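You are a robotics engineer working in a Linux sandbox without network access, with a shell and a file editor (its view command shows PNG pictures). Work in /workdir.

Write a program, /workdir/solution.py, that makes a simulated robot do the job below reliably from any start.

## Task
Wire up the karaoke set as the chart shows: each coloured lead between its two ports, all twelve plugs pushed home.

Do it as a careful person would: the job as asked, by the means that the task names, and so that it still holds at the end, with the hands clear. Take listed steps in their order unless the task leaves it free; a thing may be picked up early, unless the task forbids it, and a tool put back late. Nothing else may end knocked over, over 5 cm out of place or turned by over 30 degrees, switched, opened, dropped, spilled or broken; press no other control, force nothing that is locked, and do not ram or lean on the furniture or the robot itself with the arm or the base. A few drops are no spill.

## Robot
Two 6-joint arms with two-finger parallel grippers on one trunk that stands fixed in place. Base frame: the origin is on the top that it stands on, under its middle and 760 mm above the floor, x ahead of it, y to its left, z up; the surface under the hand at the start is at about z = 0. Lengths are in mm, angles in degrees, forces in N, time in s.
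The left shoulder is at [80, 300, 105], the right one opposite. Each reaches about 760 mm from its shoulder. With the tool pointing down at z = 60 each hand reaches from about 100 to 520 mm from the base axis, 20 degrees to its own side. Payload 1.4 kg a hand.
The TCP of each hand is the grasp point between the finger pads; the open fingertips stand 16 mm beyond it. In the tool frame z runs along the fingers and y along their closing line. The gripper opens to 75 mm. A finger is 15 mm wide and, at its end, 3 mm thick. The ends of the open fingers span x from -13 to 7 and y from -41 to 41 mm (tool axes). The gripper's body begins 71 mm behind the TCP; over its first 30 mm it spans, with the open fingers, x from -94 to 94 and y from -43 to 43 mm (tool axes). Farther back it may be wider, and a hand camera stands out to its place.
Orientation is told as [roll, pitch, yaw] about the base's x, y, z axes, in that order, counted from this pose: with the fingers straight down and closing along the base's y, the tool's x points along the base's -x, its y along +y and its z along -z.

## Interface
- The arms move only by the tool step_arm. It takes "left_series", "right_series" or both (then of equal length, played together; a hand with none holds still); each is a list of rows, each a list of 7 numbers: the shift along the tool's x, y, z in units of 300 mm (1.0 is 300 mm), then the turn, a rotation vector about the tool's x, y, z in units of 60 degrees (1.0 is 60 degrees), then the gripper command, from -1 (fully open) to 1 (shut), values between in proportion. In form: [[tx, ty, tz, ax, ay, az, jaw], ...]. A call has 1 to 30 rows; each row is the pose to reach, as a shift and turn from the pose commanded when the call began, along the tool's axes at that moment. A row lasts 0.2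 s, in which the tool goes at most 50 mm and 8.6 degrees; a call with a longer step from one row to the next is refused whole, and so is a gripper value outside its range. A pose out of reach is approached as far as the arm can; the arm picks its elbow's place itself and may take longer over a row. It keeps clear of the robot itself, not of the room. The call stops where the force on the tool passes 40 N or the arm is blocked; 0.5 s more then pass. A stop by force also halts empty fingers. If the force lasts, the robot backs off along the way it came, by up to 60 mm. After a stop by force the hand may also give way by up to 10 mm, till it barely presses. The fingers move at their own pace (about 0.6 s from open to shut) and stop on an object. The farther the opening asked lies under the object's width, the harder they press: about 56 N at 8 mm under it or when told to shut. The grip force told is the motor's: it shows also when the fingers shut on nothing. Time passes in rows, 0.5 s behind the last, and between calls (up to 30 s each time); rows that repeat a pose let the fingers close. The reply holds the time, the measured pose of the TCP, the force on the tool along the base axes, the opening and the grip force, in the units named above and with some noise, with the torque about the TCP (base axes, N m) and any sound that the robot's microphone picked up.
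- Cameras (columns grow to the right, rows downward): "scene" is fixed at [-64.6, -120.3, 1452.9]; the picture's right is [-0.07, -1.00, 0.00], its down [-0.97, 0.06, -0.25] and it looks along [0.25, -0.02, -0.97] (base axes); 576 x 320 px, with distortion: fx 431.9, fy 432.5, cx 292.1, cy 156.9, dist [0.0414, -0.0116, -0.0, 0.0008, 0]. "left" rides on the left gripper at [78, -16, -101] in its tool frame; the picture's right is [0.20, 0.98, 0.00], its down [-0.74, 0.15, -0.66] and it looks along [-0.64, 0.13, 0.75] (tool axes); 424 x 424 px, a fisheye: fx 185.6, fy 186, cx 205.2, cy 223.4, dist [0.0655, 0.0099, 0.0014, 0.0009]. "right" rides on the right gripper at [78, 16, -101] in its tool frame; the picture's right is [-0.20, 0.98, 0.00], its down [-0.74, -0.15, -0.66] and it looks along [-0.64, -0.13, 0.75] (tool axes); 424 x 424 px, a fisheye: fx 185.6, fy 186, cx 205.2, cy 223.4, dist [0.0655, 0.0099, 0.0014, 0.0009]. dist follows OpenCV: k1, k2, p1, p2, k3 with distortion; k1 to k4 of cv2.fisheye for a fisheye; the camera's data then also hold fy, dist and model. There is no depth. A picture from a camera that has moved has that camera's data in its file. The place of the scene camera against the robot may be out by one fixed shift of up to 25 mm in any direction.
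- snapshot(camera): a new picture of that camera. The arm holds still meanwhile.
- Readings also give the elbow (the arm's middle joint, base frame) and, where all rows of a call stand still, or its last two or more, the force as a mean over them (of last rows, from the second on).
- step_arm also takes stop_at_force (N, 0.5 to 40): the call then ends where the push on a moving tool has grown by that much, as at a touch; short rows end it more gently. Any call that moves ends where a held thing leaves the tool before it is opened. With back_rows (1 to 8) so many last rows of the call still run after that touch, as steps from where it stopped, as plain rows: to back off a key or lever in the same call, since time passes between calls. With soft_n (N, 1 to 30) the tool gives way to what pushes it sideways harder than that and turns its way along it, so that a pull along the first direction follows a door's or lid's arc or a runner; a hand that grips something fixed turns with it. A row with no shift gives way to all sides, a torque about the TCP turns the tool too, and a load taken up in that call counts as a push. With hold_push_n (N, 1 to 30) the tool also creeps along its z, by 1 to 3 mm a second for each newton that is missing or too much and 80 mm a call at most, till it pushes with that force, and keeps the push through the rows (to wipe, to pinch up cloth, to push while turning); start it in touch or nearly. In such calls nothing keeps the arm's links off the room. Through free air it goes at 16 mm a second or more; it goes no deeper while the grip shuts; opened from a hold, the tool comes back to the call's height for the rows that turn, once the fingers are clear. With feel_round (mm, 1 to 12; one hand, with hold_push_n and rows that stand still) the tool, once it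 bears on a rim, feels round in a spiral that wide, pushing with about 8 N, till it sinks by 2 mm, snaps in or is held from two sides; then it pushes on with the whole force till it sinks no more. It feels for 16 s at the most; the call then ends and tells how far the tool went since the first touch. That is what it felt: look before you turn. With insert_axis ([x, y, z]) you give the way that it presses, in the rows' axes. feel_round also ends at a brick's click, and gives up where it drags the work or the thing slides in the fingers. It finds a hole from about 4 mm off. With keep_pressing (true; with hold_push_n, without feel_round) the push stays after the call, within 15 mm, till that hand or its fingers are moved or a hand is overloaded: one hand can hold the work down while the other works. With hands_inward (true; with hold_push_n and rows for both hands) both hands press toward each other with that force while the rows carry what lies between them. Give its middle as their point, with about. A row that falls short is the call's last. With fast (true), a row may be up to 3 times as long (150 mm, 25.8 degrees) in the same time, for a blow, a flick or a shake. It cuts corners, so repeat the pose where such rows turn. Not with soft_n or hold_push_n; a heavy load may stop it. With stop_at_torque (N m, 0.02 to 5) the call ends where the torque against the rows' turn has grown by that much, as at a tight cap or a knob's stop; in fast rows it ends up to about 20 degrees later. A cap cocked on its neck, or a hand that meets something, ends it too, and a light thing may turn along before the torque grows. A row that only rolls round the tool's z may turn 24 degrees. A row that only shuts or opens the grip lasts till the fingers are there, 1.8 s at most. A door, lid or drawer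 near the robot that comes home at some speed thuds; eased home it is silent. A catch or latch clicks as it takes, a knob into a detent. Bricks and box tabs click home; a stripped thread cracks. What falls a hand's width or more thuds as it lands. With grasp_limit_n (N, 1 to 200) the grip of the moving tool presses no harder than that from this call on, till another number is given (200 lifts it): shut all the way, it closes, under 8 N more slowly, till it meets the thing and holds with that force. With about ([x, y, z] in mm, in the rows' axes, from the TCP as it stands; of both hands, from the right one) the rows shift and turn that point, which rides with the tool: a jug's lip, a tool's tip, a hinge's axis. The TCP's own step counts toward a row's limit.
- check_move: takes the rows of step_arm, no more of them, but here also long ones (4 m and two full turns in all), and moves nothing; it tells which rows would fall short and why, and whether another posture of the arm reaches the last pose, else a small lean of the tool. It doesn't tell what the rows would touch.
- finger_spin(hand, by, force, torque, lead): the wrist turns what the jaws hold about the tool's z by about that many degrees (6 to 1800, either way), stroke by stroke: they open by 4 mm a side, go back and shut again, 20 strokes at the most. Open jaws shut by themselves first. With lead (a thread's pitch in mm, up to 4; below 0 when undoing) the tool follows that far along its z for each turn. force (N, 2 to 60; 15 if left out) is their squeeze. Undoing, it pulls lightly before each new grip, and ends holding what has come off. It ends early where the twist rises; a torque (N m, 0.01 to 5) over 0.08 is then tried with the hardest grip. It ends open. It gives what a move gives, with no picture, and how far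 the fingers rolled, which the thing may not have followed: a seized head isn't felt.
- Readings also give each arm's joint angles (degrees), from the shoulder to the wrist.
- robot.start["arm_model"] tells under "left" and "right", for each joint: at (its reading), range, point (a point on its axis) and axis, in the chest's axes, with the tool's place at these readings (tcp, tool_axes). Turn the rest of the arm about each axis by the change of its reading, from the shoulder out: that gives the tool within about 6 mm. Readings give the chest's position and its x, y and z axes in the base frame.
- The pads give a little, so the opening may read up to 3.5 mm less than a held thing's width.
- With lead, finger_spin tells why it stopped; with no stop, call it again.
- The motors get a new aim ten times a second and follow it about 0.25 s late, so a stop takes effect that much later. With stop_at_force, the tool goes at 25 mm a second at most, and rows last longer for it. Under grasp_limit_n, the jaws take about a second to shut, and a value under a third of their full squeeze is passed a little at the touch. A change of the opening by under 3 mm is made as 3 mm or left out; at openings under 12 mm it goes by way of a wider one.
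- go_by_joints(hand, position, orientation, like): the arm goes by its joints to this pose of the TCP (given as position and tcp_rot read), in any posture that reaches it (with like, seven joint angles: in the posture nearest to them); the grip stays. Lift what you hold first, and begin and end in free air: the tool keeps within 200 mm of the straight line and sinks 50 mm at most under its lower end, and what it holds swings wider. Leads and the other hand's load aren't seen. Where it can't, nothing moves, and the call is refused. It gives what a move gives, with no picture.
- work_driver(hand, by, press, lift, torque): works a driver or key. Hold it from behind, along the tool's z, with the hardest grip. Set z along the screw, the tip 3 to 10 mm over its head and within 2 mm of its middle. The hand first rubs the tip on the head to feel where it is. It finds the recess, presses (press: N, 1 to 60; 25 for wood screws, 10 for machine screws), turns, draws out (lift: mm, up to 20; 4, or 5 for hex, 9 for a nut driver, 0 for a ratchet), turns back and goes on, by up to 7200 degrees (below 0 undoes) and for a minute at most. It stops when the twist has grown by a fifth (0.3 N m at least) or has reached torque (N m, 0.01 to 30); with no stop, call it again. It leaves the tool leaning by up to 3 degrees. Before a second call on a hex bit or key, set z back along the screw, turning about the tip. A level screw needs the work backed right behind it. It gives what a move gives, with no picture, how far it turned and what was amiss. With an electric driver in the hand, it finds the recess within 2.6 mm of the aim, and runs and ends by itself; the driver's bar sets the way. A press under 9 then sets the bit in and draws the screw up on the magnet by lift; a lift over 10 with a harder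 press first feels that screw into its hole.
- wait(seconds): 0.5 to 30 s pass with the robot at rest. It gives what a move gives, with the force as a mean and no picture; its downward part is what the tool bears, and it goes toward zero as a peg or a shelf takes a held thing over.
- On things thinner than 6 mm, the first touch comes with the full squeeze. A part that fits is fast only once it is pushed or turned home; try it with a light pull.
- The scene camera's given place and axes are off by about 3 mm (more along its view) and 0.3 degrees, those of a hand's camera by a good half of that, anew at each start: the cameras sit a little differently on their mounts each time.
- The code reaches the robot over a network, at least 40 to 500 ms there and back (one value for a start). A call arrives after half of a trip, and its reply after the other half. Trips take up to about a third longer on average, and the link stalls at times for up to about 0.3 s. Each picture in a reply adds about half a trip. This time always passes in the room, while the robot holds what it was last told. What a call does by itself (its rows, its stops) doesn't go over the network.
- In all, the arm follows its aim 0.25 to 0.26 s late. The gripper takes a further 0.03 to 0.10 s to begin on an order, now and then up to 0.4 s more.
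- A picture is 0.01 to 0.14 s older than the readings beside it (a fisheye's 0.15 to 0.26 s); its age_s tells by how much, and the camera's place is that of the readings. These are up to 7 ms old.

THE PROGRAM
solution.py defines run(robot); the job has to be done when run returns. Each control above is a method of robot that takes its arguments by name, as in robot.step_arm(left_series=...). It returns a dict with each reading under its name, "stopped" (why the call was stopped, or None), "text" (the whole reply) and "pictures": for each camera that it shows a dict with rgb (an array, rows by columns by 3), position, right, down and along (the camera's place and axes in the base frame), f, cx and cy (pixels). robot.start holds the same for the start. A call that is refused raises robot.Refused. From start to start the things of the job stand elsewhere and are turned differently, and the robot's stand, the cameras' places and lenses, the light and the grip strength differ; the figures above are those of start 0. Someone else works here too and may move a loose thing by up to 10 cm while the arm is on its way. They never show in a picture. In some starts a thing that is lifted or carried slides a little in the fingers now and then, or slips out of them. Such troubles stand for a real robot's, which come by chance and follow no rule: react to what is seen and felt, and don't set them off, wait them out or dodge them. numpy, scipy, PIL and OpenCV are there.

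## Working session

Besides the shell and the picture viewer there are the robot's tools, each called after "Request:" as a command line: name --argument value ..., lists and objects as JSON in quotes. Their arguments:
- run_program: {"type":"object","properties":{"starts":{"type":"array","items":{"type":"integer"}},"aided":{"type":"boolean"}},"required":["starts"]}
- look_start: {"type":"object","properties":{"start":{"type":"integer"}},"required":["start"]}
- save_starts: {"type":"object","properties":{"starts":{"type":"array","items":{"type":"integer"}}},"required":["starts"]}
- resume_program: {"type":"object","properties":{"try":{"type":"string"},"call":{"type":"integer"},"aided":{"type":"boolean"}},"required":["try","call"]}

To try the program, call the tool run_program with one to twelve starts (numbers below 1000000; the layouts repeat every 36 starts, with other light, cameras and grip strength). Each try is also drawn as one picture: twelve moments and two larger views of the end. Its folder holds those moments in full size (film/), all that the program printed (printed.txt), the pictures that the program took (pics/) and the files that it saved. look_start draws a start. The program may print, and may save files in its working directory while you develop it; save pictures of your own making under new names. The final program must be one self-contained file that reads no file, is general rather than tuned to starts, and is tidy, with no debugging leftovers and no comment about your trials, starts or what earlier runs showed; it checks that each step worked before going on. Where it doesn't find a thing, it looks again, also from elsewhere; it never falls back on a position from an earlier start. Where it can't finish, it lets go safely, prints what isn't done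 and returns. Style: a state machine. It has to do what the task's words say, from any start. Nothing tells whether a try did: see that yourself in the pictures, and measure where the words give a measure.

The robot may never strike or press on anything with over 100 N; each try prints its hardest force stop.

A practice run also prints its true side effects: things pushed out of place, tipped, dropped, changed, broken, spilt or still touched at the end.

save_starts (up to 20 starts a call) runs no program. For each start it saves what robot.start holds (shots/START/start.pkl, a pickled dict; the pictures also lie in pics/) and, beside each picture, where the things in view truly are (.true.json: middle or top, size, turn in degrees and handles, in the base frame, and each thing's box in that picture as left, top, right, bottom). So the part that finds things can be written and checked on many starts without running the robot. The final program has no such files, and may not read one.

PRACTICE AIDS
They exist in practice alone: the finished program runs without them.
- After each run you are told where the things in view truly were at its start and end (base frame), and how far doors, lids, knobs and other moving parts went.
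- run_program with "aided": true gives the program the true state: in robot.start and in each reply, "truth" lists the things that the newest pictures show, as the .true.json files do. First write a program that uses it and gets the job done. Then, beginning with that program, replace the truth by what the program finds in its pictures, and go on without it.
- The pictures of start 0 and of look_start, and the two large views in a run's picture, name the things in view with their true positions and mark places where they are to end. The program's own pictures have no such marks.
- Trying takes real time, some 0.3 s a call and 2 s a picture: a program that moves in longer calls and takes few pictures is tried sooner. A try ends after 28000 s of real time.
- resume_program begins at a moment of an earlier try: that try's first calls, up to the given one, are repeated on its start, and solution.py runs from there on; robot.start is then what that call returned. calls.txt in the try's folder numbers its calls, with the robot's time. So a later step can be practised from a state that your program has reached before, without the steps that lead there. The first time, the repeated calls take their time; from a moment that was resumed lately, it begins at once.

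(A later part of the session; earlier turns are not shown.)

```bash
cd /workdir && cat src/50_arm.py src/60_room.py
```

```text
# ---------------------------------------------------------------- the arms

DRIVEN_JOINTS = [0, 1, 3, 4, 5, 6]
JOINT_STIFFNESS = np.array([80.0, 80, 80, 10, 10, 10])  # N m per radian
DEAD_BAND = np.array([0.15, 0.33, -0.32, 0.55, 0.27, 0.2])  # degrees that friction lets each joint trail
WIGGLE = [4 * DEAD_BAND * (-1) ** row * (1 - row / 12) for row in range(12)] + [0 * DEAD_BAND] * 3
USUAL_ERRORS = np.array([0, 0.5, -1.1, 1.6, 0, 0, -1, 0, 0, 0])  # see Chain.corrected
ERROR_SPREAD = np.array([0.3, 0.4, 0.6, 3, 2, 3, 0.3, 2, 2, 2])
FULL_OPENING = 75.0
MOST_ROWS = 30


class Trouble(Exception):
    """A step did not work out."""


class Chain:
    """An arm's kinematics in the base frame."""

    def __init__(self, model, chest_position, chest_axes):
        def pick(name):
            return np.array(model[name], float)[DRIVEN_JOINTS]

        chest_axes = np.array(chest_axes, float)
        self.rest, self.limits = pick("at"), pick("range")
        self.pivots, self.hinges = pick("point") @ chest_axes + chest_position, unit(pick("axis") @ chest_axes)
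        self.position = np.array(model["tcp"]) @ chest_axes + chest_position
        self.axes = Rotation.from_matrix((np.array(model["tool_axes"]) @ chest_axes).T).as_matrix()

    def corrected(self, errors):
        """The chain as it truly is, given how far each joint, the hand's pitch and its place at rest are off."""
        chain = copy.copy(self)
        chain.rest, chain.axes = self.rest - errors[:6], self.axes @ turn([0, errors[6], 0])
        shift = self.position + errors[7:] - chain.forward(self.rest)[0]
        chain.pivots, chain.position = self.pivots + shift, self.position + shift
        return chain

    def forward(self, joints):
        """The tool's position and axes, and the Jacobian in metres and radians."""
        rotation, shift, hinges, pivots = np.eye(3), np.zeros(3), [], []
        for hinge, pivot, angle in zip(self.hinges, self.pivots, np.radians(joints - self.rest)):
            hinges.append(rotation @ hinge)
            pivots.append(rotation @ pivot + shift)
            rotation = rotation @ cv2.Rodrigues(hinge * angle)[0]
            shift = pivots[-1] - rotation @ pivot
        position = rotation @ self.position + shift
        return position, rotation @ self.axes, np.hstack([np.cross(hinges, position - pivots) / 1000, hinges]).T

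    def solve(self, position, axes, joints):
        """The joint angles for a pose that lie nearest to the given ones, or None."""
        for _ in range(30):
            reached, turned, jacobian = self.forward(joints)
            miss = np.concatenate([(position - reached) / 1000, np.radians(turn_of(axes @ turned.T))])
            if np.linalg.norm(miss) < 1e-5:
                return joints
            step = np.degrees(np.linalg.lstsq(jacobian, miss, rcond=1e-4)[0])
            joints = joints + step * min(1.0, 25 / np.abs(step).max())
        return None

    def give(self, joints, force, point):
        """How far the aim has to lie beyond the joints for the tool to exert a force at a point."""
        position, _, jacobian = self.forward(joints)
        return np.degrees(jacobian.T @ np.concatenate([force, np.cross(point - position, force) / 1000]) / JOINT_STIFFNESS)


class Arm:
    """One arm. Its joints are soft, so it keeps apart where it is and where it has been told to be (its aim)."""

    def __init__(self, robot, side):
        self.robot, self.side, self.jaw = robot, side, -1.0
        self.outward = 1 if side == "left" else -1
        self.as_read = Chain(robot.start["arm_model"][side], robot.start["chest position"], robot.start["chest axes"])
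        self.chain = self.as_read.corrected(USUAL_ERRORS)
        self._read(robot.start)
        self.aim, self.sag = self.joints, np.zeros(6)

    @property
    def position(self):
        return self.chain.forward(self.joints)[0]

    @property
    def axes(self):
        return self.chain.forward(self.joints)[1]

    def _read(self, reply):
        side = self.side
        position = np.array(reply[side + "_position"], float)
        axes = Rotation.from_euler("xyz", reply[side + "_tcp_rot"], degrees=True).as_matrix() @ TOOL_DOWN
        self.joints = self.as_read.solve(position, axes, np.array(reply[side + "_joint angles"])[DRIVEN_JOINTS])
        self.opening = reply[side + "_width"]
        self.force = np.array(reply.get(side + "_mean force", reply[side + "_wrist_force"]), float)
        self.heard = str(reply.get("heard", ""))

    def _series(self, aims):
        position, axes, _ = self.as_read.forward(self.aim)
        return {self.side + "_series": [
            [*map(float, (there - position) @ axes / 300), *map(float, turn_of(axes.T @ turned) / 60), self.jaw]
            for there, turned, _ in map(self.as_read.forward, aims)]}

    def follow(self, aims, **options):
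        """Plays joint aims, one a row."""
        for first in range(0, len(aims), MOST_ROWS):
            part = aims[first:first + MOST_ROWS]
            reply = self.robot.step_arm(**self._series(part), **options)
            self._read(reply)
            self.aim = part[-1]
            if reply["stopped"] or "out of reach" in reply["text"]:
                self.aim, self.sag = self.joints, np.zeros(6)
                raise Trouble(f"the {self.side} arm was stopped: {reply['stopped'] or 'out of reach'}")

    def _line(self, start, end, pace):
        """Joint aims along a straight line of the tool, pace mm apart."""
        (here, axes, _), (there, turned, _) = self.chain.forward(start), self.chain.forward(end)
        swing = turn_of(turned @ axes.T)
        count = max(1, math.ceil(np.linalg.norm(there - here) / pace), math.ceil(np.linalg.norm(swing) / 7))
        aims = [start]
        for share in np.arange(1, count + 1) / count:
            aims.append(self._solve(here + share * (there - here), turn(share * swing) @ axes, aims[-1]))
        return aims[1:]

    def _solve(self, position, axes, near):
        joints = self.chain.solve(position, axes, near)
        if joints is None or np.any(joints < self.chain.limits[:, 0] + 1) or np.any(joints > self.chain.limits[:, 1] - 1):
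            raise Trouble(f"the {self.side} arm cannot reach {np.round(position)}")
        return joints

    def _aims(self, poses):
        joints, aims = self.joints, []
        for position, axes in poses:
            joints = self._solve(position, axes, joints)
            aims.append(joints + self.sag)
        return aims

    def can_follow(self, *poses):
        try:
            return "fall short" not in self.robot.check_move(**self._series(self._aims(poses)))["text"]
        except (Trouble, self.robot.Refused):
            return False

    def can_take(self, *poses):
        """Tells whether poses are in reach with some room to spare, coming from the free space ahead of the trunk."""
        ends = [(self.position, self.axes), poses[0]]
        lead_in = [(np.array([max(x, 340), y, max(z, 100)]), axes) for (x, y, z), axes in ends]
        return self.can_follow(*lead_in, *[(position - [10, 0, 0], axes) for position, axes in poses])

    def move(self, *poses, pace=30, exact=False):
        """Goes through poses in free air. To end exactly, a dying wiggle frees the joints from their friction."""
        aims = [self.aim]
        for aim in self._aims(poses):
            aims += self._line(aims[-1], aim, pace) + [aim]
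        self.follow(aims[1:] + [aims[-1] + wiggle for wiggle in (WIGGLE if exact else WIGGLE[-1:])])
        if exact:
            self.sag = self.aim - self.joints

    def tap(self, beyond, back):
        """Flicks the tool toward one pose and at once back to another."""
        out, home = self._aims([beyond, back])
        self.follow([out] + [home] * 4, fast=True)

    def press(self, position, axes, force, point, wiggle=1.0):
        """Makes for a nearby pose and, once there, exerts a force at a point."""
        joints = self._solve(position, axes, self.joints)
        aim = joints + self.sag + self.chain.give(joints, force, point)
        self.follow(self._line(self.aim, aim, 8) + [aim + wiggle * offset for offset in WIGGLE])

    def relax(self):
        self.press(self.position, self.axes, np.zeros(3), self.position, wiggle=0.5)

    def grip(self, opening):
        self.jaw = float(np.clip(1 - 2 * opening / FULL_OPENING, -1, 1))
        self.follow([self.aim])

    def look(self):
        picture = self.robot.snapshot(camera=self.side)["pictures"][self.side]
        view = View(picture, *self.as_read.forward(self.joints)[:2], self.opening)
        view.shift(self.position, self.axes)
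        view.arm, view.joints = self, self.joints
        return view


def calibrate(arms, sightings):
    """Corrects the arms' chains from (view, box) pairs: a box stands level and in one place, however it is seen.

    Returns the boxes by name."""
    firsts = {box.name: box.pose[[0, 1, 5]] for _, box in sightings}
    weights = [np.linalg.inv(np.linalg.cholesky(2 * box.covariance + np.diag([0.8] * 3 + [0.3, 0.5, 0.3]) ** 2))
               for _, box in sightings]
    usual, spread = np.tile(USUAL_ERRORS, len(arms)), np.tile(ERROR_SPREAD, len(arms))

    def places(x):
        return dict(zip(firsts, x[len(usual):].reshape(-1, 3)))

    def misfit(x):
        for arm, errors in zip(arms, np.split(x[:len(usual)], len(arms))):
            arm.chain = arm.as_read.corrected(errors)
        misses = []
        for (view, box), weight in zip(sightings, weights):
            position, axes, _ = view.arm.chain.forward(view.joints)
            back, (*place, yaw) = view.tool_axes @ axes.T, places(x)[box.name]
            origin = view.tool_position + back @ ([*place, PORT_HEIGHT] - position)
            angles = Rotation.from_matrix(back @ turn([0, 0, yaw])).as_euler("xyz", degrees=True)
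            misses.append(weight @ (box.pose - [*origin, *angles]))
        return np.concatenate(misses)

    fit, _, _ = robust_fit(misfit, lambda x: (x[:len(usual)] - usual) / spread, np.concatenate([usual, *firsts.values()]))
    return {name: Box(name, [x, y, PORT_HEIGHT, 0, 0, yaw]) for name, (x, y, yaw) in places(fit).items()}


# ---------------------------------------------------------------- keeping clear

TRAVEL_HEIGHTS = (65, 100, 135, 175, 215)
TRAVEL_MARGIN = 12.0
LANE = 300.0  # an x at which a hand can pass between the robot's trunk and the boxes


def cuboid(low, high):
    """Points on the faces of a cuboid."""
    grid = np.array(list(product(*[np.linspace(a, b, math.ceil((b - a) / 14) + 1) for a, b in zip(low, high)])))
    return grid[np.any((grid == low) | (grid == high), axis=1)]


FINGER = np.unique(np.vstack([between(part, 3) for part in FINGER_PARTS]), axis=0)
HAND_BODY = np.vstack([cuboid((-94, -43, -100), (2, 43, -56)), cuboid((-74, -35, -220), (-14, 35, -100))])
CAMERA_BODY = cuboid((-17, -17, -17), (17, 17, 17)) @ turn([0, -40, 0]).T + [78, 0, -101]


def hand_shape(arm, opening, held=None):
    """Points on a hand and on the plug that it holds, in the tool's frame."""
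    finger = FINGER + [0, opening / 2, 0]
    parts = [finger, finger * [1, -1, 1], HAND_BODY, CAMERA_BODY - [0, 16 * arm.outward, 0]]
    if held:
        parts.append(np.linspace(held.middle, held.tip, 6) @ HAND_FRAME)
    return np.vstack(parts)


class Block:
    """An upright cuboid that the hands keep clear of."""

    def __init__(self, middle, yaw, size):
        self.middle, self.axes, self.half = middle, turn([0, 0, yaw]), np.array(size) / 2

    @classmethod
    def of_box(cls, box):
        panel = box.panel
        middle = box.pose[:3] * [1, 1, 0] + heading(box.yaw) * panel.depth / 2
        return cls(middle, box.yaw, [panel.depth, 2 * panel.half_width, 2 * (PORT_HEIGHT + panel.top)])

    @classmethod
    def of_plug(cls, plug):
        middle = plug.middle - plug.axis * BOOT_LENGTH / 2
        return cls(middle, plug.yaw, [BODY_LENGTH + BOOT_LENGTH, 2 * plug.radius, 2 * plug.radius])

    def distance(self, points):
        outside = np.abs((points - self.middle) @ self.axes) - self.half
        return np.min(np.linalg.norm(np.maximum(outside, 0), axis=1) + np.minimum(outside.max(axis=1), 0))


def clearance(shape, poses, blocks):
    """How near a shape comes to any block in any of the poses."""
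    return min([block.distance(position + shape @ axes.T) for position, axes in poses for block in blocks
                if np.linalg.norm(block.middle - position) < np.linalg.norm(block.half) + 200], default=100.0)


def routes(start, goal):
    """Ways between two poses, the shortest first: up, across and down, by way of the lane or not."""
    def turning_point(pose, height, by_lane):
        position, axes = pose
        ahead = unit(np.cross(axes[:, 1], UP))
        back = (position[0] - LANE) * ahead[0] if by_lane else 0
        return position - back * ahead + max(height - position[2], 0) * UP, axes

    def length(route):
        return np.linalg.norm(np.diff([position for position, _ in route], axis=0), axis=1).sum()

    ways = [[start, turning_point(start, height, first), turning_point(goal, height, second), goal]
            for height, first, second in product(TRAVEL_HEIGHTS, (False, True), (False, True))]
    return [way for _, way in sorted({round(length(way), 3): way for way in ways}.items())]


def route_margin(shape, route, blocks):
    """By how much a route keeps clearer of the blocks than it has to. Near its ends it may come as close as they are."""
    ends = [(pose[0], clearance(shape, [pose], blocks)) for pose in (route[0], route[-1])]
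    margin = math.inf
    for (here, axes), (there, turned) in zip(route, route[1:]):
        swing = turn_of(turned @ axes.T)
        for share in np.linspace(0, 1, 2 + int(np.linalg.norm(there - here) / 15 + np.linalg.norm(swing) / 6)):
            position = here + share * (there - here)
            needed = min([TRAVEL_MARGIN] + [room - 2 + 0.03 * np.linalg.norm(position - end) for end, room in ends])
            margin = min(margin, clearance(shape, [(position, turn(share * swing) @ axes)], blocks) - needed)
            if margin < -TRAVEL_MARGIN:
                return margin
    return margin


def grasp_pose(plug, tilt, behind):
    """The tool's pose with the fingertips level with the plug's underside, so far behind the middle of its body."""
    axes = tool_axes(tilt, plug.yaw)
    pad = axes @ [-2, 0, 11] * [1, 1, 0]
    lowest = np.min(FINGER[FINGER[:, 1] == 0] @ axes[2])
    return plug.middle - behind * heading(plug.yaw) - pad - (plug.radius + lowest) * UP, axes


def raised(pose, height):
    return pose[0] + height * UP, pose[1]


def cord_line(plug, length):
    """Where a plug and the first stretch of its cord lie, seen from above."""
    return [plug.middle[:2], (plug.middle - length * heading(plug.yaw))[:2]]


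def is_swept(other, plug, target):
    """Tells whether the cord would be drawn over another plug, or close beside it, if plug were taken to target."""
    def distance(corners):
        hull = cv2.convexHull(np.float32(corners))
        return min(-cv2.pointPolygonTest(hull, tuple(map(float, point)), True) for point in cord_line(other, 25))

    present = cord_line(plug, 120)
    return distance(present + cord_line(target, 90)) < min(24, distance(present) - 4)


def clutter(view, plug, along, across):
    """The share of the table round a plug that other leads cover or that a picture does not show."""
    grid = np.array(list(product(np.arange(*along, 2.0), np.arange(-across, across + 1, 2.0), [2.0])))
    pixels = view.project(plug.middle * [1, 1, 0] + grid @ turn([0, 0, plug.yaw]).T)[None]
    colours = view.sample(view.colour, pixels)
    return np.mean((view.sample(view.hidden, pixels) > 0) + (colours > 0) * np.where(colours == plug.label, 0.3, 1))
```

```bash
cd /workdir && head -c 29000 src/70_job.py
```

```text
# ---------------------------------------------------------------- the job

# Each lead's port on the mixer, then its other box and its port there.
CHART = {"blue": ("OUT L", "LEFT", "IN"), "yellow": ("MIC 1", "MICS", "A"), "green": ("MIC 2", "MICS", "B"),
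         "purple": ("MUSIC L", "MUSIC", "L"), "red": ("MUSIC R", "MUSIC", "R"), "orange": ("OUT R", "RIGHT", "IN")}
PLUGGING_TILTS = (46, 42, 39)
SHIFTING_TILTS = (0, -15, -30, 20, 46)
PLUGGING_GRASP = 8.0  # how far behind the middle of its body a plug is held to be plugged in
OPEN, FORK = 25.0, 6.0  # openings that pass over a plug's body, and over its cord only
FORK_LEAD = 15.0  # how far the fingers' front edge stands ahead of the TCP
HOVER, STANDOFF = 45.0, 14.0
SEARCH = [(0, 0), (0, 0), (0, 0), (0, 1.4), (0, -1.4), (1.3, 0.5), (-1.3, 0.5), (0, 2.8), (0, 4.2), (0, -2.8), (0, 5.6),
          (1.8, 2.2), (-1.8, 2.2), (-1.8, -1.5), (1.8, -1.5), (0, -4.2)]
BLOWS = [(35, 35), (45, 50), (45, 60), (45, 60), (55, 70), (55, 70), (55, 80), (55, 80)]  # run-up, follow-through
HOME_GAP = 2.0
MOST_TURNS = 8


class Socket:
    """A port and how far its plug has got. The gap is that between panel and plug, None while the port is empty."""

    def __init__(self, colour, box, label):
        self.colour, self.box, self.label = colour, box, label
        self.gap, self.snapped, self.checked = None, False, False
        self.turns = self.troubles = self.shifts = self.blows = 0

    def __str__(self):
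        return f"the {self.colour} plug for {self.box.name} {self.label}"

    @property
    def port(self):
        return self.box.port(self.label)

    @property
    def way(self):
        return heading(self.box.yaw)

    @property
    def home(self):
        return self.gap is not None and self.gap < HOME_GAP

    def plug_at(self, gap):
        return Plug(self.colour, [*(self.port - (gap + BODY_LENGTH / 2) * self.way), 0, self.box.yaw])

    def measure(self, view):
        """Reads the gap off a picture that the box was tracked in. Tells whether the picture settles it."""
        trials = [self.plug_at(gap) for gap in np.arange(0, self.plug_at(0).pin, 2)]
        plug = max(trials, key=lambda trial: trial.likeness(view))
        if plug.likeness(view) < 0.25:
            self.gap, self.snapped = None, False
            return True
        plug.covariance = np.diag([4, 1.5, 0.3, 1, 2]) ** 2
        if not plug.track(view, 4):
            return False
        gap = (self.port - plug.middle) @ self.way - BODY_LENGTH / 2
        self.seen_gap = gap
        self.gap = 0.0 if self.snapped and gap < 2 * HOME_GAP else gap
        return True


class Wiring:
    """The state machine. Each state is a method that returns the next one."""

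    def __init__(self, robot):
        self.robot, self.arms = robot, [Arm(robot, "left"), Arm(robot, "right")]
        self.boxes, self.sockets, self.loose = {}, [], []
        self.surveys = self.searches = 0
        self.arm = self.socket = self.plug = self.spot = self.held = self.tilt = None

    def run(self):
        state = self.survey
        while state:
            try:
                state = state()
            except (Trouble, self.robot.Refused) as trouble:
                print(f"While at '{state.__name__}': {trouble}")
                state = {self.recover: self.finish, self.finish: None}.get(state, self.recover)

    # ---- states that look and decide

    def survey(self):
        """Looks along the row with both hands, finds the boxes and the plugs and calibrates the arms."""
        self.surveys += 1
        views, sightings = [], []

        def look_from(arm, y):
            yaw = (0, 15, -15)[self.surveys % 3 - 1]
            for x, z, tilt in ((290, 200, 44), (280, 140, 18))[:1 if y < 0 else 2]:
                arm.move((np.array([x, y * arm.outward, z]), tool_axes(tilt, yaw)))
                views.append(arm.look())
                sightings.extend((views[-1], box) for box in find_boxes(views[-1], list(PANELS)))

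        for arm in self.arms:
            arm.move(self.parking(arm))
            arm.grip(OPEN)
        for arm in self.arms:
            for y in (300, 130, -20):
                look_from(arm, y)
            arm.move(self.parking(arm))
        middles = [box.pose[1] for _, box in sightings if box.name == "MIXER"]
        for arm, y in product(self.arms, (450, 600)):
            if not middles or y < np.median(middles) * arm.outward + 500:
                look_from(arm, y)
                arm.move(raised((arm.position, arm.axes), 60), self.parking(arm))
        missing = set(PANELS) - {box.name for _, box in sightings}
        if missing:
            print("Not found:", ", ".join(sorted(missing)))
            return self.survey if self.surveys < 3 else self.finish
        self.boxes = calibrate(self.arms, sightings)
        self.sockets = [Socket(colour, self.boxes[name], label) for colour, (on_mixer, other, on_other) in CHART.items()
                        for name, label in (("MIXER", on_mixer), (other, on_other))]
        for view in views:
            view.shift(*view.arm.chain.forward(view.joints)[:2])
            self.note_plugs(view)
        return self.choose

    def choose(self):
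        """Picks the next plug: one whose cord will not bury another that is still loose."""
        self.spot = None
        waiting = [socket for socket in self.sockets if not socket.home and socket.turns < MOST_TURNS]
        started = [socket for socket in waiting if socket.gap is not None]
        pairs = {socket: plug for socket, plug in self.pairs().items() if socket in waiting}
        if started:
            return self.take_on(started[0], None, self.verify)
        if len(pairs) < len(waiting) and self.searches < 2:
            return self.search
        if not pairs:
            unchecked = [socket for socket in self.sockets if socket.home and not socket.checked]
            return self.take_on(unchecked[0], None, self.verify) if unchecked else self.finish
        for socket in pairs:
            if not self.tilts_at(socket) and socket.turns < 2:
                return self.take_on(socket, None, self.make_room)
        buried = {socket: [other for other in pairs if other is not socket and other.shifts < 2
                           and is_swept(pairs[other], plug, socket.plug_at(0))] for socket, plug in pairs.items()}
        socket = min(pairs, key=lambda socket: (socket.troubles, len(buried[socket]), socket.box.name == "MIXER",
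                                                 np.linalg.norm(socket.port - pairs[socket].middle)))
        self.in_the_way = bool(buried[socket])
        socket = (buried[socket] or [socket])[0]
        return self.take_on(socket, pairs[socket], self.locate)

    def search(self):
        """Looks over the table in front of the row until every loose plug is known."""
        self.searches += 1
        low, high = self.boxes["RIGHT"].pose[1] - 120, self.boxes["LEFT"].pose[1] + 120
        for y in np.linspace(low, high, 7 + self.searches):
            if len(self.loose) < sum(socket.gap is None for socket in self.sockets):
                self.use(self.arms[int(y < 0)])
                self.look_down_on(np.array([260 + 30 * self.searches, y, 0]))
        return self.choose

    def make_room(self):
        """Turns a box that stands half behind its neighbour, by pushing one end of its front, until the hand fits."""
        arm, socket, box = self.arm, self.socket, self.socket.box
        self.look_at_port()
        others = [other for other in self.boxes.values() if other is not box]
        blocker = min(others, key=lambda other: self.room_at(socket, PLUGGING_TILTS[0], [Block.of_box(other)]))
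        side = math.copysign(1, (blocker.pose[:3] - box.pose[:3]) @ heading(box.yaw + 90))
        first_yaw, force = box.yaw, 5.0
        arm.grip(0)

        def touch(beyond):
            place = box.place([side * (box.panel.half_width - 20), 12]) + beyond * heading(box.yaw - 20 * side)
            axes = tool_axes(52, side * max(side * box.yaw, 5))
            return place - axes @ [-1, 0, 18], axes

        self.travel(raised(touch(-20), 15))
        self.track_box(arm.look())
        arm.move(touch(-4), exact=True)
        for _ in range(20):
            self.track_box(arm.look())
            turned = side * (box.yaw - first_yaw)
            if turned > 27 or self.room_at(socket, PLUGGING_TILTS[0], [Block.of_box(blocker)]) > 14:
                break
            position, axes = touch(6)
            arm.press(position, axes, force * heading(box.yaw - 20 * side), position + axes @ [-1, 0, 18], wiggle=0.5)
            if np.linalg.norm(position - arm.position) > 4:
                force = min(force + 1.5, 16)
        arm.move(raised(touch(-25), 10))
        self.look_at_port()
        return self.choose

    def locate(self):
        """Finds the plug anew from above and settles how to hold it: to plug it in, or first to lay it elsewhere."""
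        view = self.look_down_on(self.plug.middle)
        seen = [plug for plug in self.loose if plug.colour == self.plug.colour and plug.seen_from is view.eye
                and np.linalg.norm(plug.middle - self.plug.middle) < 40]
        if not seen:
            self.socket.troubles += 1
            return self.choose
        self.plug, self.searches = seen[0], 0
        tilts = [] if self.in_the_way else self.tilts_at(self.socket)
        self.tilt = next((tilt for tilt in tilts if self.can_grasp(self.plug, tilt, PLUGGING_GRASP)), None)
        if self.tilt is None:
            self.socket.shifts += 1
            self.tilt = next((tilt for tilt in SHIFTING_TILTS if self.can_grasp(self.plug, tilt, 0)), None)
            if self.tilt is None:
                raise Trouble(f"no way to take {self.socket}")
            self.spot = self.free_spot(view)
        return self.pick

    def verify(self):
        """Looks at a port from above to see how far its plug is in."""
        socket = self.socket
        for aside in (0, 35, -35):
            if socket.measure(self.look_at_port(aside)):
                break
        socket.checked = True
        if socket.gap is None:
            raise Trouble(f"{socket} is not in its port")
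        return self.choose if socket.home or socket.blows == len(BLOWS) else self.knock

    # ---- states that handle a plug

    def pick(self):
        arm, plug = self.arm, self.plug

        def pose(height):
            return raised(grasp_pose(plug, self.tilt, 0 if self.spot else PLUGGING_GRASP), height)

        self.travel(pose(HOVER), exact=True)
        if not plug.track(arm.look(), 6):
            raise Trouble(f"{self.socket} is no longer where it was")
        arm.move(pose(15), exact=True)
        plug.track(arm.look(), 3)
        self.touch_down(pose(0))
        arm.grip(0)
        self.held = HeldPlug(plug, arm.position, arm.axes)
        self.loose.remove(plug)
        self.check_hold()
        for socket in self.sockets:
            socket.checked = False
        arm.move(pose(12))
        if self.spot:
            return self.lay_down
        if not self.held.track(arm.look(), 6):
            raise Trouble(f"{self.socket} does not show between the fingers")
        self.first_hold = self.held.middle
        return self.carry

    def lay_down(self):
        """Lays the held plug on the table, at the spot chosen for it or else where it came from."""
        spot = self.spot or self.plug
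        pose = grasp_pose(spot, self.tilt, 0 if self.spot else PLUGGING_GRASP)
        self.travel(raised(pose, HOVER))
        self.check_hold()
        self.arm.move(raised(pose, 8), exact=True)
        self.touch_down(pose)
        self.let_go()
        self.loose.append(spot)
        return self.choose

    def carry(self):
        """Brings the plug before its port, making sure on the way that the box still stands there."""
        socket = self.socket
        position, axes = self.plugging_pose(STANDOFF + 45)
        self.travel((np.array([max(position[0], LANE - 5), position[1], 130]), axes))
        self.check_hold()
        self.note_boxes(self.arm.look(), socket.box)
        self.travel(raised(self.plugging_pose(STANDOFF), 20))
        self.sight()
        return self.enter

    def enter(self):
        """Lines the pin up with the port by sight, then feels for the hole."""
        arm, socket = self.arm, self.socket
        for gap in (8, 5, 4, 4, 4):
            arm.move(self.plugging_pose(gap), exact=True)
            miss = self.sight()
            if np.linalg.norm(self.held.middle - self.first_hold) > 1.3:
                raise Trouble(f"{socket} has slid in the fingers")
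            if gap < 8 and np.linalg.norm(np.cross(miss, socket.way)) < 0.5:
                break
        arm.move(self.plugging_pose(1.5), exact=True)
        self.sight()
        gap = self.press(0, 0)
        for step, (aside, up) in enumerate(SEARCH):
            gap = self.press(gap, min(1 + step, 3.5), aside, up)
            if gap < -2.5:
                for force in (3.5, 5, 6.5):
                    if gap > -5.5:
                        gap = self.press(gap, force, aside, up)
            if gap < -5.5:
                self.held.point_at(socket.port, arm.position, arm.axes)
                return self.push
        raise Trouble(f"{socket} did not find its hole")

    def push(self):
        """Pushes ever harder until the plug snaps home or the box begins to slide."""
        arm, socket = self.arm, self.socket
        gap, force, first_place = (socket.port - self.tip()) @ socket.way, 3.5, socket.port
        socket.snapped = False
        for _ in range(30):
            before, gap = gap, self.press(gap - 2, force)
            socket.gap = max(gap + self.held.pin, HOME_GAP)
            if socket.snapped or force > 22 or (socket.port - first_place) @ socket.way > 3.5:
                break
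            if before - gap < 1.5:
                force += 1.5
        arm.relax()
        self.let_go()
        return self.verify

    def knock(self):
        """Taps the plug home with the fingers forked over its cord: a light box slides under a push, less under a tap."""
        arm, socket = self.arm, self.socket

        def pose(beyond):
            back = socket.gap + BODY_LENGTH + FORK_LEAD - beyond
            return socket.port - back * socket.way - 3 * UP, tool_axes(PLUGGING_TILTS[0], socket.box.yaw)

        self.travel(raised(pose(-16), 38))
        self.track_box(arm.look())
        arm.move(pose(-16), exact=True)
        self.track_box(arm.look())
        arm.move(pose(-16), exact=True)
        arm.grip(FORK)
        run_up, follow_through = BLOWS[socket.blows]
        socket.blows += 1
        run_up = next((length for length in range(run_up, 16, -6) if arm.can_follow(pose(-length - 3))), 16)
        arm.move(pose(-run_up))
        arm.tap(pose(follow_through), pose(-12))
        socket.snapped = "snap" in arm.heard
        self.let_go()
        return self.verify

    def recover(self):
        """Frees the hand after a step that failed, laying down what it holds."""
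        arm = self.arm
        if self.socket is None:
            return self.survey if self.surveys < 3 else self.finish
        self.socket.troubles += 1
        if self.held and self.socket.gap is None and arm.opening > self.held.radius:
            try:
                depth = (self.tip() - self.socket.port) @ self.socket.way
                if arm.position[2] > PORT_HEIGHT and np.linalg.norm(self.tip() - self.socket.port) < STANDOFF:
                    arm.move((arm.position - (depth + STANDOFF) * self.socket.way, arm.axes))
                return self.lay_down()
            except Trouble as trouble:
                print(f"While laying a plug down: {trouble}")
        self.let_go()
        return self.choose

    def finish(self):
        for socket in self.sockets:
            if not socket.home:
                print(f"Not done: {socket} is {'not plugged in' if socket.gap is None else 'not pushed home'}.")
        if not self.sockets:
            print("Not done: no lead is plugged in.")
        if self.arm:
            self.let_go()
            self.travel(self.parking(self.arm))

    # ---- what is where

    def note_plugs(self, view):
        """Brings the list of loose plugs up to date with a picture."""
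        found = find_plugs(view)
        loose = []
        for colour in COLOURS:
            seated = [socket.plug_at(socket.gap).middle - view.eye for socket in self.sockets
                      if socket.colour == colour and socket.gap is not None]
            new = [plug for plug in found if plug.colour == colour and all(
                np.linalg.norm(np.cross(unit(plug.middle - view.eye), sight)) > 15 for sight in seated)]
            old = [plug for plug in self.loose if plug.colour == colour and not self.is_gone(plug, view)
                   and all(np.linalg.norm(plug.middle - other.middle) > 20 for other in new)]
            old.sort(key=lambda plug: -np.linalg.norm(plug.middle - view.eye))
            loose += (new + old)[:2 - len(seated)]
        self.loose = loose

    @staticmethod
    def is_gone(plug, view):
        near = np.linalg.norm(plug.middle - view.eye) < 300
        return near and not plug.sample(view, view.hidden, [-30, 0, 30], [0]).any() and not np.any(
            plug.sample(view, view.colour, [-8, 0, 8], [-6, 0, 6]) == plug.label)

    def note_boxes(self, view, needed=None):
        """Follows the boxes that a picture should show, and searches it for those that have moved."""
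        lost = []
        for box in self.boxes.values():
            sight = box.pose[:3] - view.eye
            if box is needed or (np.linalg.norm(sight) < 330 and unit(sight) @ box.inward > 0.6):
                if not box.track(view, 8, [other for other in self.boxes.values() if other is not box]):
                    lost.append(box.name)
        for found in find_boxes(view, lost) if lost else []:
            vars(self.boxes[found.name]).update(vars(found))
            lost.remove(found.name)
        if needed and needed.name in lost:
            raise Trouble(f"{needed.name} is not in sight")

    def track_box(self, view):
        """Follows the box in work, which may have been pushed."""
        box = self.socket.box
        box.covariance = box.covariance + np.diag([25, 4, 4, 0, 0, 0.5])
        others = [other for other in self.boxes.values() if other is not box]
        if not (box.track(view, 4, others) or box.track(view, 16, others)):
            raise Trouble(f"lost sight of {box.name}")

    def pairs(self):
        """The loose plug for each empty socket, matched from left to right."""
        pairs = {}
        for colour in COLOURS:
            plugs = sorted((plug for plug in self.loose if plug.colour == colour), key=lambda plug: plug.middle[1])
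            empty = sorted((socket for socket in self.sockets if socket.colour == colour and socket.gap is None),
                           key=lambda socket: socket.port[1])
            if len(plugs) < len(empty):
                empty = [min(empty, key=lambda socket: np.linalg.norm(socket.port - plug.middle)) for plug in plugs]
            pairs.update(zip(empty, plugs))
        return pairs

    def blocks(self):
        return [Block.of_box(box) for box in self.boxes.values()] + [
            Block.of_plug(socket.plug_at(socket.gap)) for socket in self.sockets
            if socket.gap is not None and socket is not self.socket]

    # ---- planning

    def take_on(self, socket, plug, state):
        self.socket, self.plug = socket, plug
        socket.turns += 1
        self.use(self.arm_for(socket, plug))
        return state

    def arm_for(self, socket, plug=None):
        y = socket.port[1] + (plug.middle[1] if plug else 0)
        return self.arms[int(y < 0)]

    def room_at(self, socket, tilt, blocks):
        """How near the hand comes to the blocks while it plugs a socket."""
        poses = [grasp_pose(socket.plug_at(gap), tilt, PLUGGING_GRASP) for gap in (0, 25, 50)]
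        return clearance(hand_shape(self.arm_for(socket), OPEN), poses + [raised(pose, -13) for pose in poses[1:]], blocks)

    def tilts_at(self, socket):
        """The tilts at which the hand fits before a port."""
        others = [Block.of_box(box) for box in self.boxes.values() if box is not socket.box]
        return [tilt for tilt in PLUGGING_TILTS if self.room_at(socket, tilt, [Block.of_box(socket.box)]) > 3
                and self.room_at(socket, tilt, others) > (5 if socket.turns < 2 else -2)]

    def can_grasp(self, plug, tilt, behind):
        pose = grasp_pose(plug, tilt, behind)
        poses = [raised(pose, height) for height in (HOVER, HOVER / 2, 0)]
        return clearance(hand_shape(self.arm, OPEN), poses, self.blocks()) > 4 and self.arm.can_take(*poses)

    def free_spot(self, view):
        """A bare place on the table from which the plug can be taken and plugged in, out of the other cords' way."""
        plug, socket, blocks = self.plug, self.socket, self.blocks()
        others = {other: loose for other, loose in self.pairs().items() if other is not socket}
        mate = next(other for other in self.sockets if other.colour == socket.colour and other is not socket)
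        far_end = others[mate].middle if mate in others else mate.port
        leash = max(np.linalg.norm(far_end - end) for end in (plug.middle, socket.port)) + 30

        def cost(spot):
            buried = sum(is_swept(spot, loose, other.plug_at(0)) + is_swept(loose, plug, spot) for other, loose in others.items())
            return (np.linalg.norm(spot.middle - plug.middle) + 0.5 * np.linalg.norm(spot.middle - socket.port)
                    + 200 * buried + 2500 * clutter(view, spot, (-40, 40), 24))

        spots = [Plug(plug.colour, [x, plug.middle[1] + dy, plug.radius, 0, 0])
                 for x, dy in product(range(250, 391, 20), range(-180, 181, 12))]
        spots = [spot for spot in spots if np.linalg.norm(spot.middle - far_end) < leash
                 and min(block.distance(np.array([spot.middle, spot.tip])) for block in blocks) > 16]
        for spot in sorted(spots, key=cost)[:40]:
            if self.can_grasp(spot, PLUGGING_TILTS[0], PLUGGING_GRASP + 8) and self.can_grasp(spot, self.tilt, 0):
                return spot
        raise Trouble(f"no free place for {socket}")

    def plugging_pose(self, gap, aside=0.0, up=0.0):
        """The tool's pose that holds the pin's tip so far before the port."""
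        socket = self.socket
        tip = socket.port - gap * socket.way + aside * np.cross(UP, socket.way) + up * UP
        return self.held.tool_pose(tip, socket.way, self.tilt)

    @staticmethod
    def parking(arm):
        return np.array([290, 300 * arm.outward, 200]), tool_axes(44, 0)

    # ---- moving and sensing

    def use(self, arm):
        if self.arm not in (None, arm):
            self.travel(self.parking(self.arm))
        self.arm = arm

    def travel(self, goal, exact=False):
        """Takes the working hand to a pose by the shortest route that keeps clear of the boxes and the trunk."""
        arm, blocks = self.arm, self.blocks()
        shape = hand_shape(arm, arm.opening, self.held)
        ways = routes((arm.position, arm.axes), goal)
        for allowed in (0, -4):
            for way in ways:
                if route_margin(shape, way, blocks) >= allowed and arm.can_follow(*way[1:]):
                    return arm.move(*way[1:], exact=exact)
        raise Trouble(f"no clear way for the {arm.side} hand to {np.round(goal[0])}")

    def look_down_on(self, place):
        self.travel((np.array([np.clip(place[0] - 5, 270, 330), place[1], 135]), tool_axes(10, 0)))
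        view = self.arm.look()
        self.note_boxes(view)
        self.note_plugs(view)
        return view

    def look_at_port(self, aside=0):
        socket = self.socket
        self.arm.grip(OPEN)
        position = socket.port - 60 * socket.way + aside * np.cross(UP, socket.way)
        self.travel((np.array([max(position[0], 285), position[1], 115]), tool_axes(25, socket.box.yaw)))
        view = self.arm.look()
        socket.box.covariance = socket.box.covariance + np.diag([100, 25, 0, 0, 0, 9])
        self.note_boxes(view, socket.box)
        return view

    def touch_down(self, pose):
        """Lowers the hand until the fingertips rest on the table."""
        for depth in (1.5, 3.5, 5.5, 7.5):
            position, axes = raised(pose, -depth)
            self.arm.press(position, axes, np.zeros(3), position, wiggle=0.6)
            if self.arm.position[2] - position[2] > 1:
                break

    def let_go(self):
        arm = self.arm
        arm.grip(OPEN)
        self.held = None
        if arm.position[2] < 60:
            arm.move(raised((arm.position, arm.axes), 62 - arm.position[2]))

    def check_hold(self):
        if abs(self.arm.opening - (2 * self.held.radius - 1.3)) > 1.8:
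            raise Trouble(f"the fingers do not hold {self.socket} by its body")

    def tip(self):
        return self.held.in_room(self.held.tip, self.arm.position, self.arm.axes)

    def sight(self):
        """Takes a picture of the port and the held plug. Returns the way from the pin's tip to the port."""
        self.check_hold()
        view = self.arm.look()
        self.track_box(view)
        self.held.track(view, 4)
        return self.socket.port - self.tip()

    def press(self, gap, force, aside=0.0, up=0.0):
        """Presses the pin toward the panel, its tip being so far from it. Returns how far from it the tip ends."""
        socket = self.socket
        self.arm.press(*self.plugging_pose(gap, aside, up), force * socket.way, self.tip())
        socket.snapped |= "snap" in self.arm.heard
        return self.sight() @ socket.way


def run(robot):
    Wiring(robot).run()
```

```bash
cd /workdir && tail -c +29001 src/70_job.py; cat dev.py
```

```text
# ---- dev harness
import pickle, time, functools, traceback
np.set_printoptions(precision=1,suppress=True,linewidth=200)
LOG=[]; CALLS=[0]; TR=open('trace.txt','w')
def tr(*a): print('%4d'%CALLS[0],*a,file=TR,flush=True)
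class Rec:
    def __init__(s,robot): s.r=robot; s.start=dict(robot.start); s.Refused=robot.Refused; s.keep('start',{},robot.start)
    def keep(s,n,k,o): LOG.append((n,k,{a:({c:{x:y for x,y in p.items() if x!='rgb'} for c,p in b.items()} if a=='pictures' else b) for a,b in o.items()}))
    def __getattr__(s,n):
        def f(**k):
            try: o=getattr(s.r,n)(**k)
            except s.Refused as e: tr('REFUSED',n,e); raise
            CALLS[0]+=1; s.keep(n,k,o)
            if o.get('stopped') or o.get('heard') or 'out of reach' in o['text']: tr('   !',o.get('stopped'),o.get('heard'),[l[:160] for l in o['text'].split('\n') if 'reach' in l])
            return o
        return f
def wrap(cls,name,before=None,after=None):
    f=getattr(cls,name)
    @functools.wraps(f)
    def g(s,*a,**k):
        if before: before(s,*a,**k)
        try: o=f(s,*a,**k)
        except Trouble as e:
            if before: tr('   TROUBLE',e)
            raise
        if after: after(s,o,*a,**k)
        return o
    setattr(cls,name,g)
def snap_state(s):
    d={k:v for k,v in vars(s).items() if k!='robot'}; rs=[a.robot for a in s.arms]
    for a in s.arms: a.robot=None
    STATES.append((CALLS[0],pickle.loads(pickle.dumps(plain(d)))))
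    for a,r in zip(s.arms,rs): a.robot=r
def plain(o,memo=None):
    memo={} if memo is None else memo
    if isinstance(o,(Arm,Chain,Box,Plug,Socket)):
        if id(o) not in memo:
            memo[id(o)]=d={'__cls':type(o).__name__}; d.update({k:plain(v,memo) for k,v in vars(o).items() if k!='panel'})
        return memo[id(o)]
    if isinstance(o,dict): return {k:plain(v,memo) for k,v in o.items()}
    if isinstance(o,list): return [plain(v,memo) for v in o]
    return o
def unplain(o,memo=None):
    memo={} if memo is None else memo
    if isinstance(o,dict) and '__cls' in o:
        if id(o) not in memo:
            memo[id(o)]=x=object.__new__(globals()[o['__cls']]); vars(x).update({k:unplain(v,memo) for k,v in o.items() if k!='__cls'})
            if isinstance(x,Box): x.panel=PANELS[x.name]
        return memo[id(o)]
    if isinstance(o,dict): return {k:unplain(v,memo) for k,v in o.items()}
    if isinstance(o,list): return [unplain(v,memo) for v in o]
    return o
STATES=[]
def boxes(s): return ' '.join('%s(%.0f,%.0f,%.1f)'%(n,*b.pose[[0,1,5]]) for n,b in sorted(s.boxes.items(),key=lambda k:-k[1].pose[1]))
def loose(s): return ' '.join('%s(%.0f,%.0f,%.0f)'%(p.colour[:2],*p.pose[[0,1,4]]) for p in sorted(s.loose,key=lambda p:-p.pose[1]))
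def entering(name):
    def f(s):
        snap_state(s); STATES[-1]+=(name,)
        if name!='choose': tr(name.upper(),s.socket,s.arm and s.arm.side,*(('tilt',s.tilt,s.plug.pose,'spot',s.spot and s.spot.pose[:2]) if name=='pick' else ()))
    return f
for name in 'survey choose search make_room locate verify pick lay_down carry enter push knock recover finish'.split():
    wrap(Wiring,name,entering(name),(lambda s,o:tr(boxes(s),'\n    ',loose(s))) if name in('survey','finish','make_room','search') else None)
def on_sight(s,e):
    w=s.socket.way; tr('     gap %.1f side %.1f up %.1f'%(e@w,e@np.cross(UP,w),e[2]),'F',getattr(s,'_F',''),'box',s.socket.box.pose[[0,1,2,5]],'held',s.held.pose[1:],'%.2f'%getattr(s.held,'fit',0),'f',s.arm.force); s._F=''
wrap(Wiring,'sight',None,on_sight)
wrap(Wiring,'press',lambda s,*a:setattr(s,'_F',np.array(a[1:])))
wrap(Wiring,'touch_down',None,lambda s,o,p:tr('     down',s.arm.position-p[0],'f',s.arm.force))
wrap(Socket,'measure',None,lambda s,o,v:tr('     measure',o,s.gap and round(s.gap,1),'seen %.1f'%getattr(s,'seen_gap',99),s.snapped,s.box.pose[[0,1,5]]))
def run(robot):
    r=Rec(robot); t=time.time()
    try:
        if RESUME:
            job=object.__new__(Wiring); call,d,name=[x for x in pickle.load(open(RESUME[0],'rb')) if x[0]==RESUME[1]][0]
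            vars(job).update(unplain(d)); job.robot=r; CALLS[0]=call
            for a in job.arms: a.robot=r; a._read(robot.start) if a.side+'_position' in robot.start else None
            job.survey=getattr(job,name)
        else: job=Wiring(r)
        job.run()
    except Exception: tr(traceback.format_exc()); raise
    finally:
        tr('real time %.0f'%(time.time()-t)); pickle.dump(LOG,open('log.pkl','wb')); pickle.dump(STATES,open('states.pkl','wb'))
RESUME=None
```

Request:
run_program --starts '[0]'

```text
start 0: the program ran to its end; ended at 3458 s after 1975 calls; force stops 9, the hardest at 151 N; side effects: none; picture: runs/032_start0/film.png
truly, at the start (base frame, mm): blue lead middle [135.0, 97.0, 3.0]; blue plug middle [253.0, -116.0, 8.0], turned -86.0 degrees; blue plug middle [224.0, 323.0, 8.0], turned -86.0 degrees; yellow lead middle [179.0, 93.0, 3.0]; yellow plug middle [275.0, -81.0, 8.0], turned -88.0 degrees; yellow plug middle [259.0, 274.0, 8.0], turned -88.0 degrees; green lead middle [217.0, 103.0, 3.0]; green plug middle [288.0, -34.0, 8.0], turned -91.0 degrees; green plug middle [294.0, 236.0, 8.0], turned -91.0 degrees; purple lead middle [182.0, -400.0, 4.0]; purple plug middle [265.0, -278.0, 6.0], turned -100.0 degrees; purple plug middle [232.0, -541.0, 7.0], turned -97.0 degrees; red lead middle [201.0, -403.0, 2.0]; red plug middle [282.0, -225.0, 6.0], turned -90.0 degrees; red plug middle [282.0, -580.0, 6.0], turned -90.0 degrees; orange lead middle [152.0, -416.0, 3.0]
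truly, at the end (base frame, mm): blue lead middle [294.0, 126.0, 9.0]; blue plug middle [518.0, -31.0, 30.0], turned -108.0 degrees; blue plug middle [340.0, 304.0, 8.0], turned -91.0 degrees; yellow lead middle [319.0, 75.0, 7.0]; yellow plug middle [513.0, -72.0, 30.0], turned -108.0 degrees; yellow plug middle [304.0, 218.0, 8.0], turned -90.0 degrees; green lead middle [347.0, 4.0, 10.0]; green plug middle [498.0, -109.0, 30.0], turned -109.0 degrees; green plug middle [233.0, 135.0, 8.0], turned 0.0 degrees; purple lead middle [369.0, -243.0, 16.0]; purple plug middle [480.0, -145.0, 30.0], turned -109.0 degrees; purple plug middle [430.0, -349.0, 30.0], turned -82.0 degrees; red lead middle [355.0, -273.0, 12.0]; red plug middle [467.0, -183.0, 30.0], turned -109.0 degrees; red plug middle [439.0, -408.0, 30.0], turned -81.0 degrees; orange lead middle [349.0, -379.0, 7.0]
 from after the stop); the commanded pose is now the measured one
While at 'knock': the right arm was stopped: stopped in row 3 (right hand): the force on the tool passed its limit at 59 N (the readings are from after the stop); the commanded pose is now the measured one
While at 'knock': the right arm was stopped: stopped in row 3 (right hand): the force on the tool passed its limit at 111 N (the readings are from after the stop); the commanded pose is now the measured one
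While at 'make_room': MIXER is not in sight
While at 'make_room': MIXER is not in sight
While at 'pick': the yellow plug for MICS A does not show between the fingers
While at 'lay_down': the left arm was stopped: stopped in row 9 (left hand): the arm was blocked; the commanded pose is now the measured one
While laying a plug down: the left arm was stopped: stopped in row 4 (left hand): the arm was blocked; the commanded pose is now the measured one
While at 'knock': the right arm was stopped: stopped in row 3 (right hand): the force on the tool passed its limit at 66 N (the readings are from after the stop); the commanded pose is now the measured one
While at 'pick': the blue plug for LEFT IN does not show between the fingers
While at 'pick': the yellow plug for MICS A does not show between the fingers
While at 'locate': no free place for the green plug for MICS B
While at 'carry': lost sight of LEFT
While at 'pick': the yellow plug for MICS A does not show between the fingers
While at 'locate': no free place for the green plug for MICS B
While at 'knock': the right arm was stopped: stopped in row 6 (right hand): the force on the tool passed its limit at 40 N (the readings are from after the stop); the commanded pose is now the measured one
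While at 'knock': the right arm was stopped: stopped in row 3 (right hand): the force on the tool passed its limit at 67 N (the readings are from after the stop); the commanded pose is now the measured one
While at 'knock': the right arm was stopped: stopped in row 3 (right hand): the force on the tool passed its limit at 40 N (the readings are from after the stop); the commanded pose is now the measured one
While at 'recover': the right arm was stopped: out of reach
Not done: the blue plug for MIXER OUT L is not pushed home.
Not done: the blue plug for LEFT IN is not plugged in.
Not done: the yellow plug for MIXER MIC 1 is not pushed home.
Not done: the yellow plug for MICS A is not plugged in.
Not done: the green plug for MICS B is not plugged in.
```

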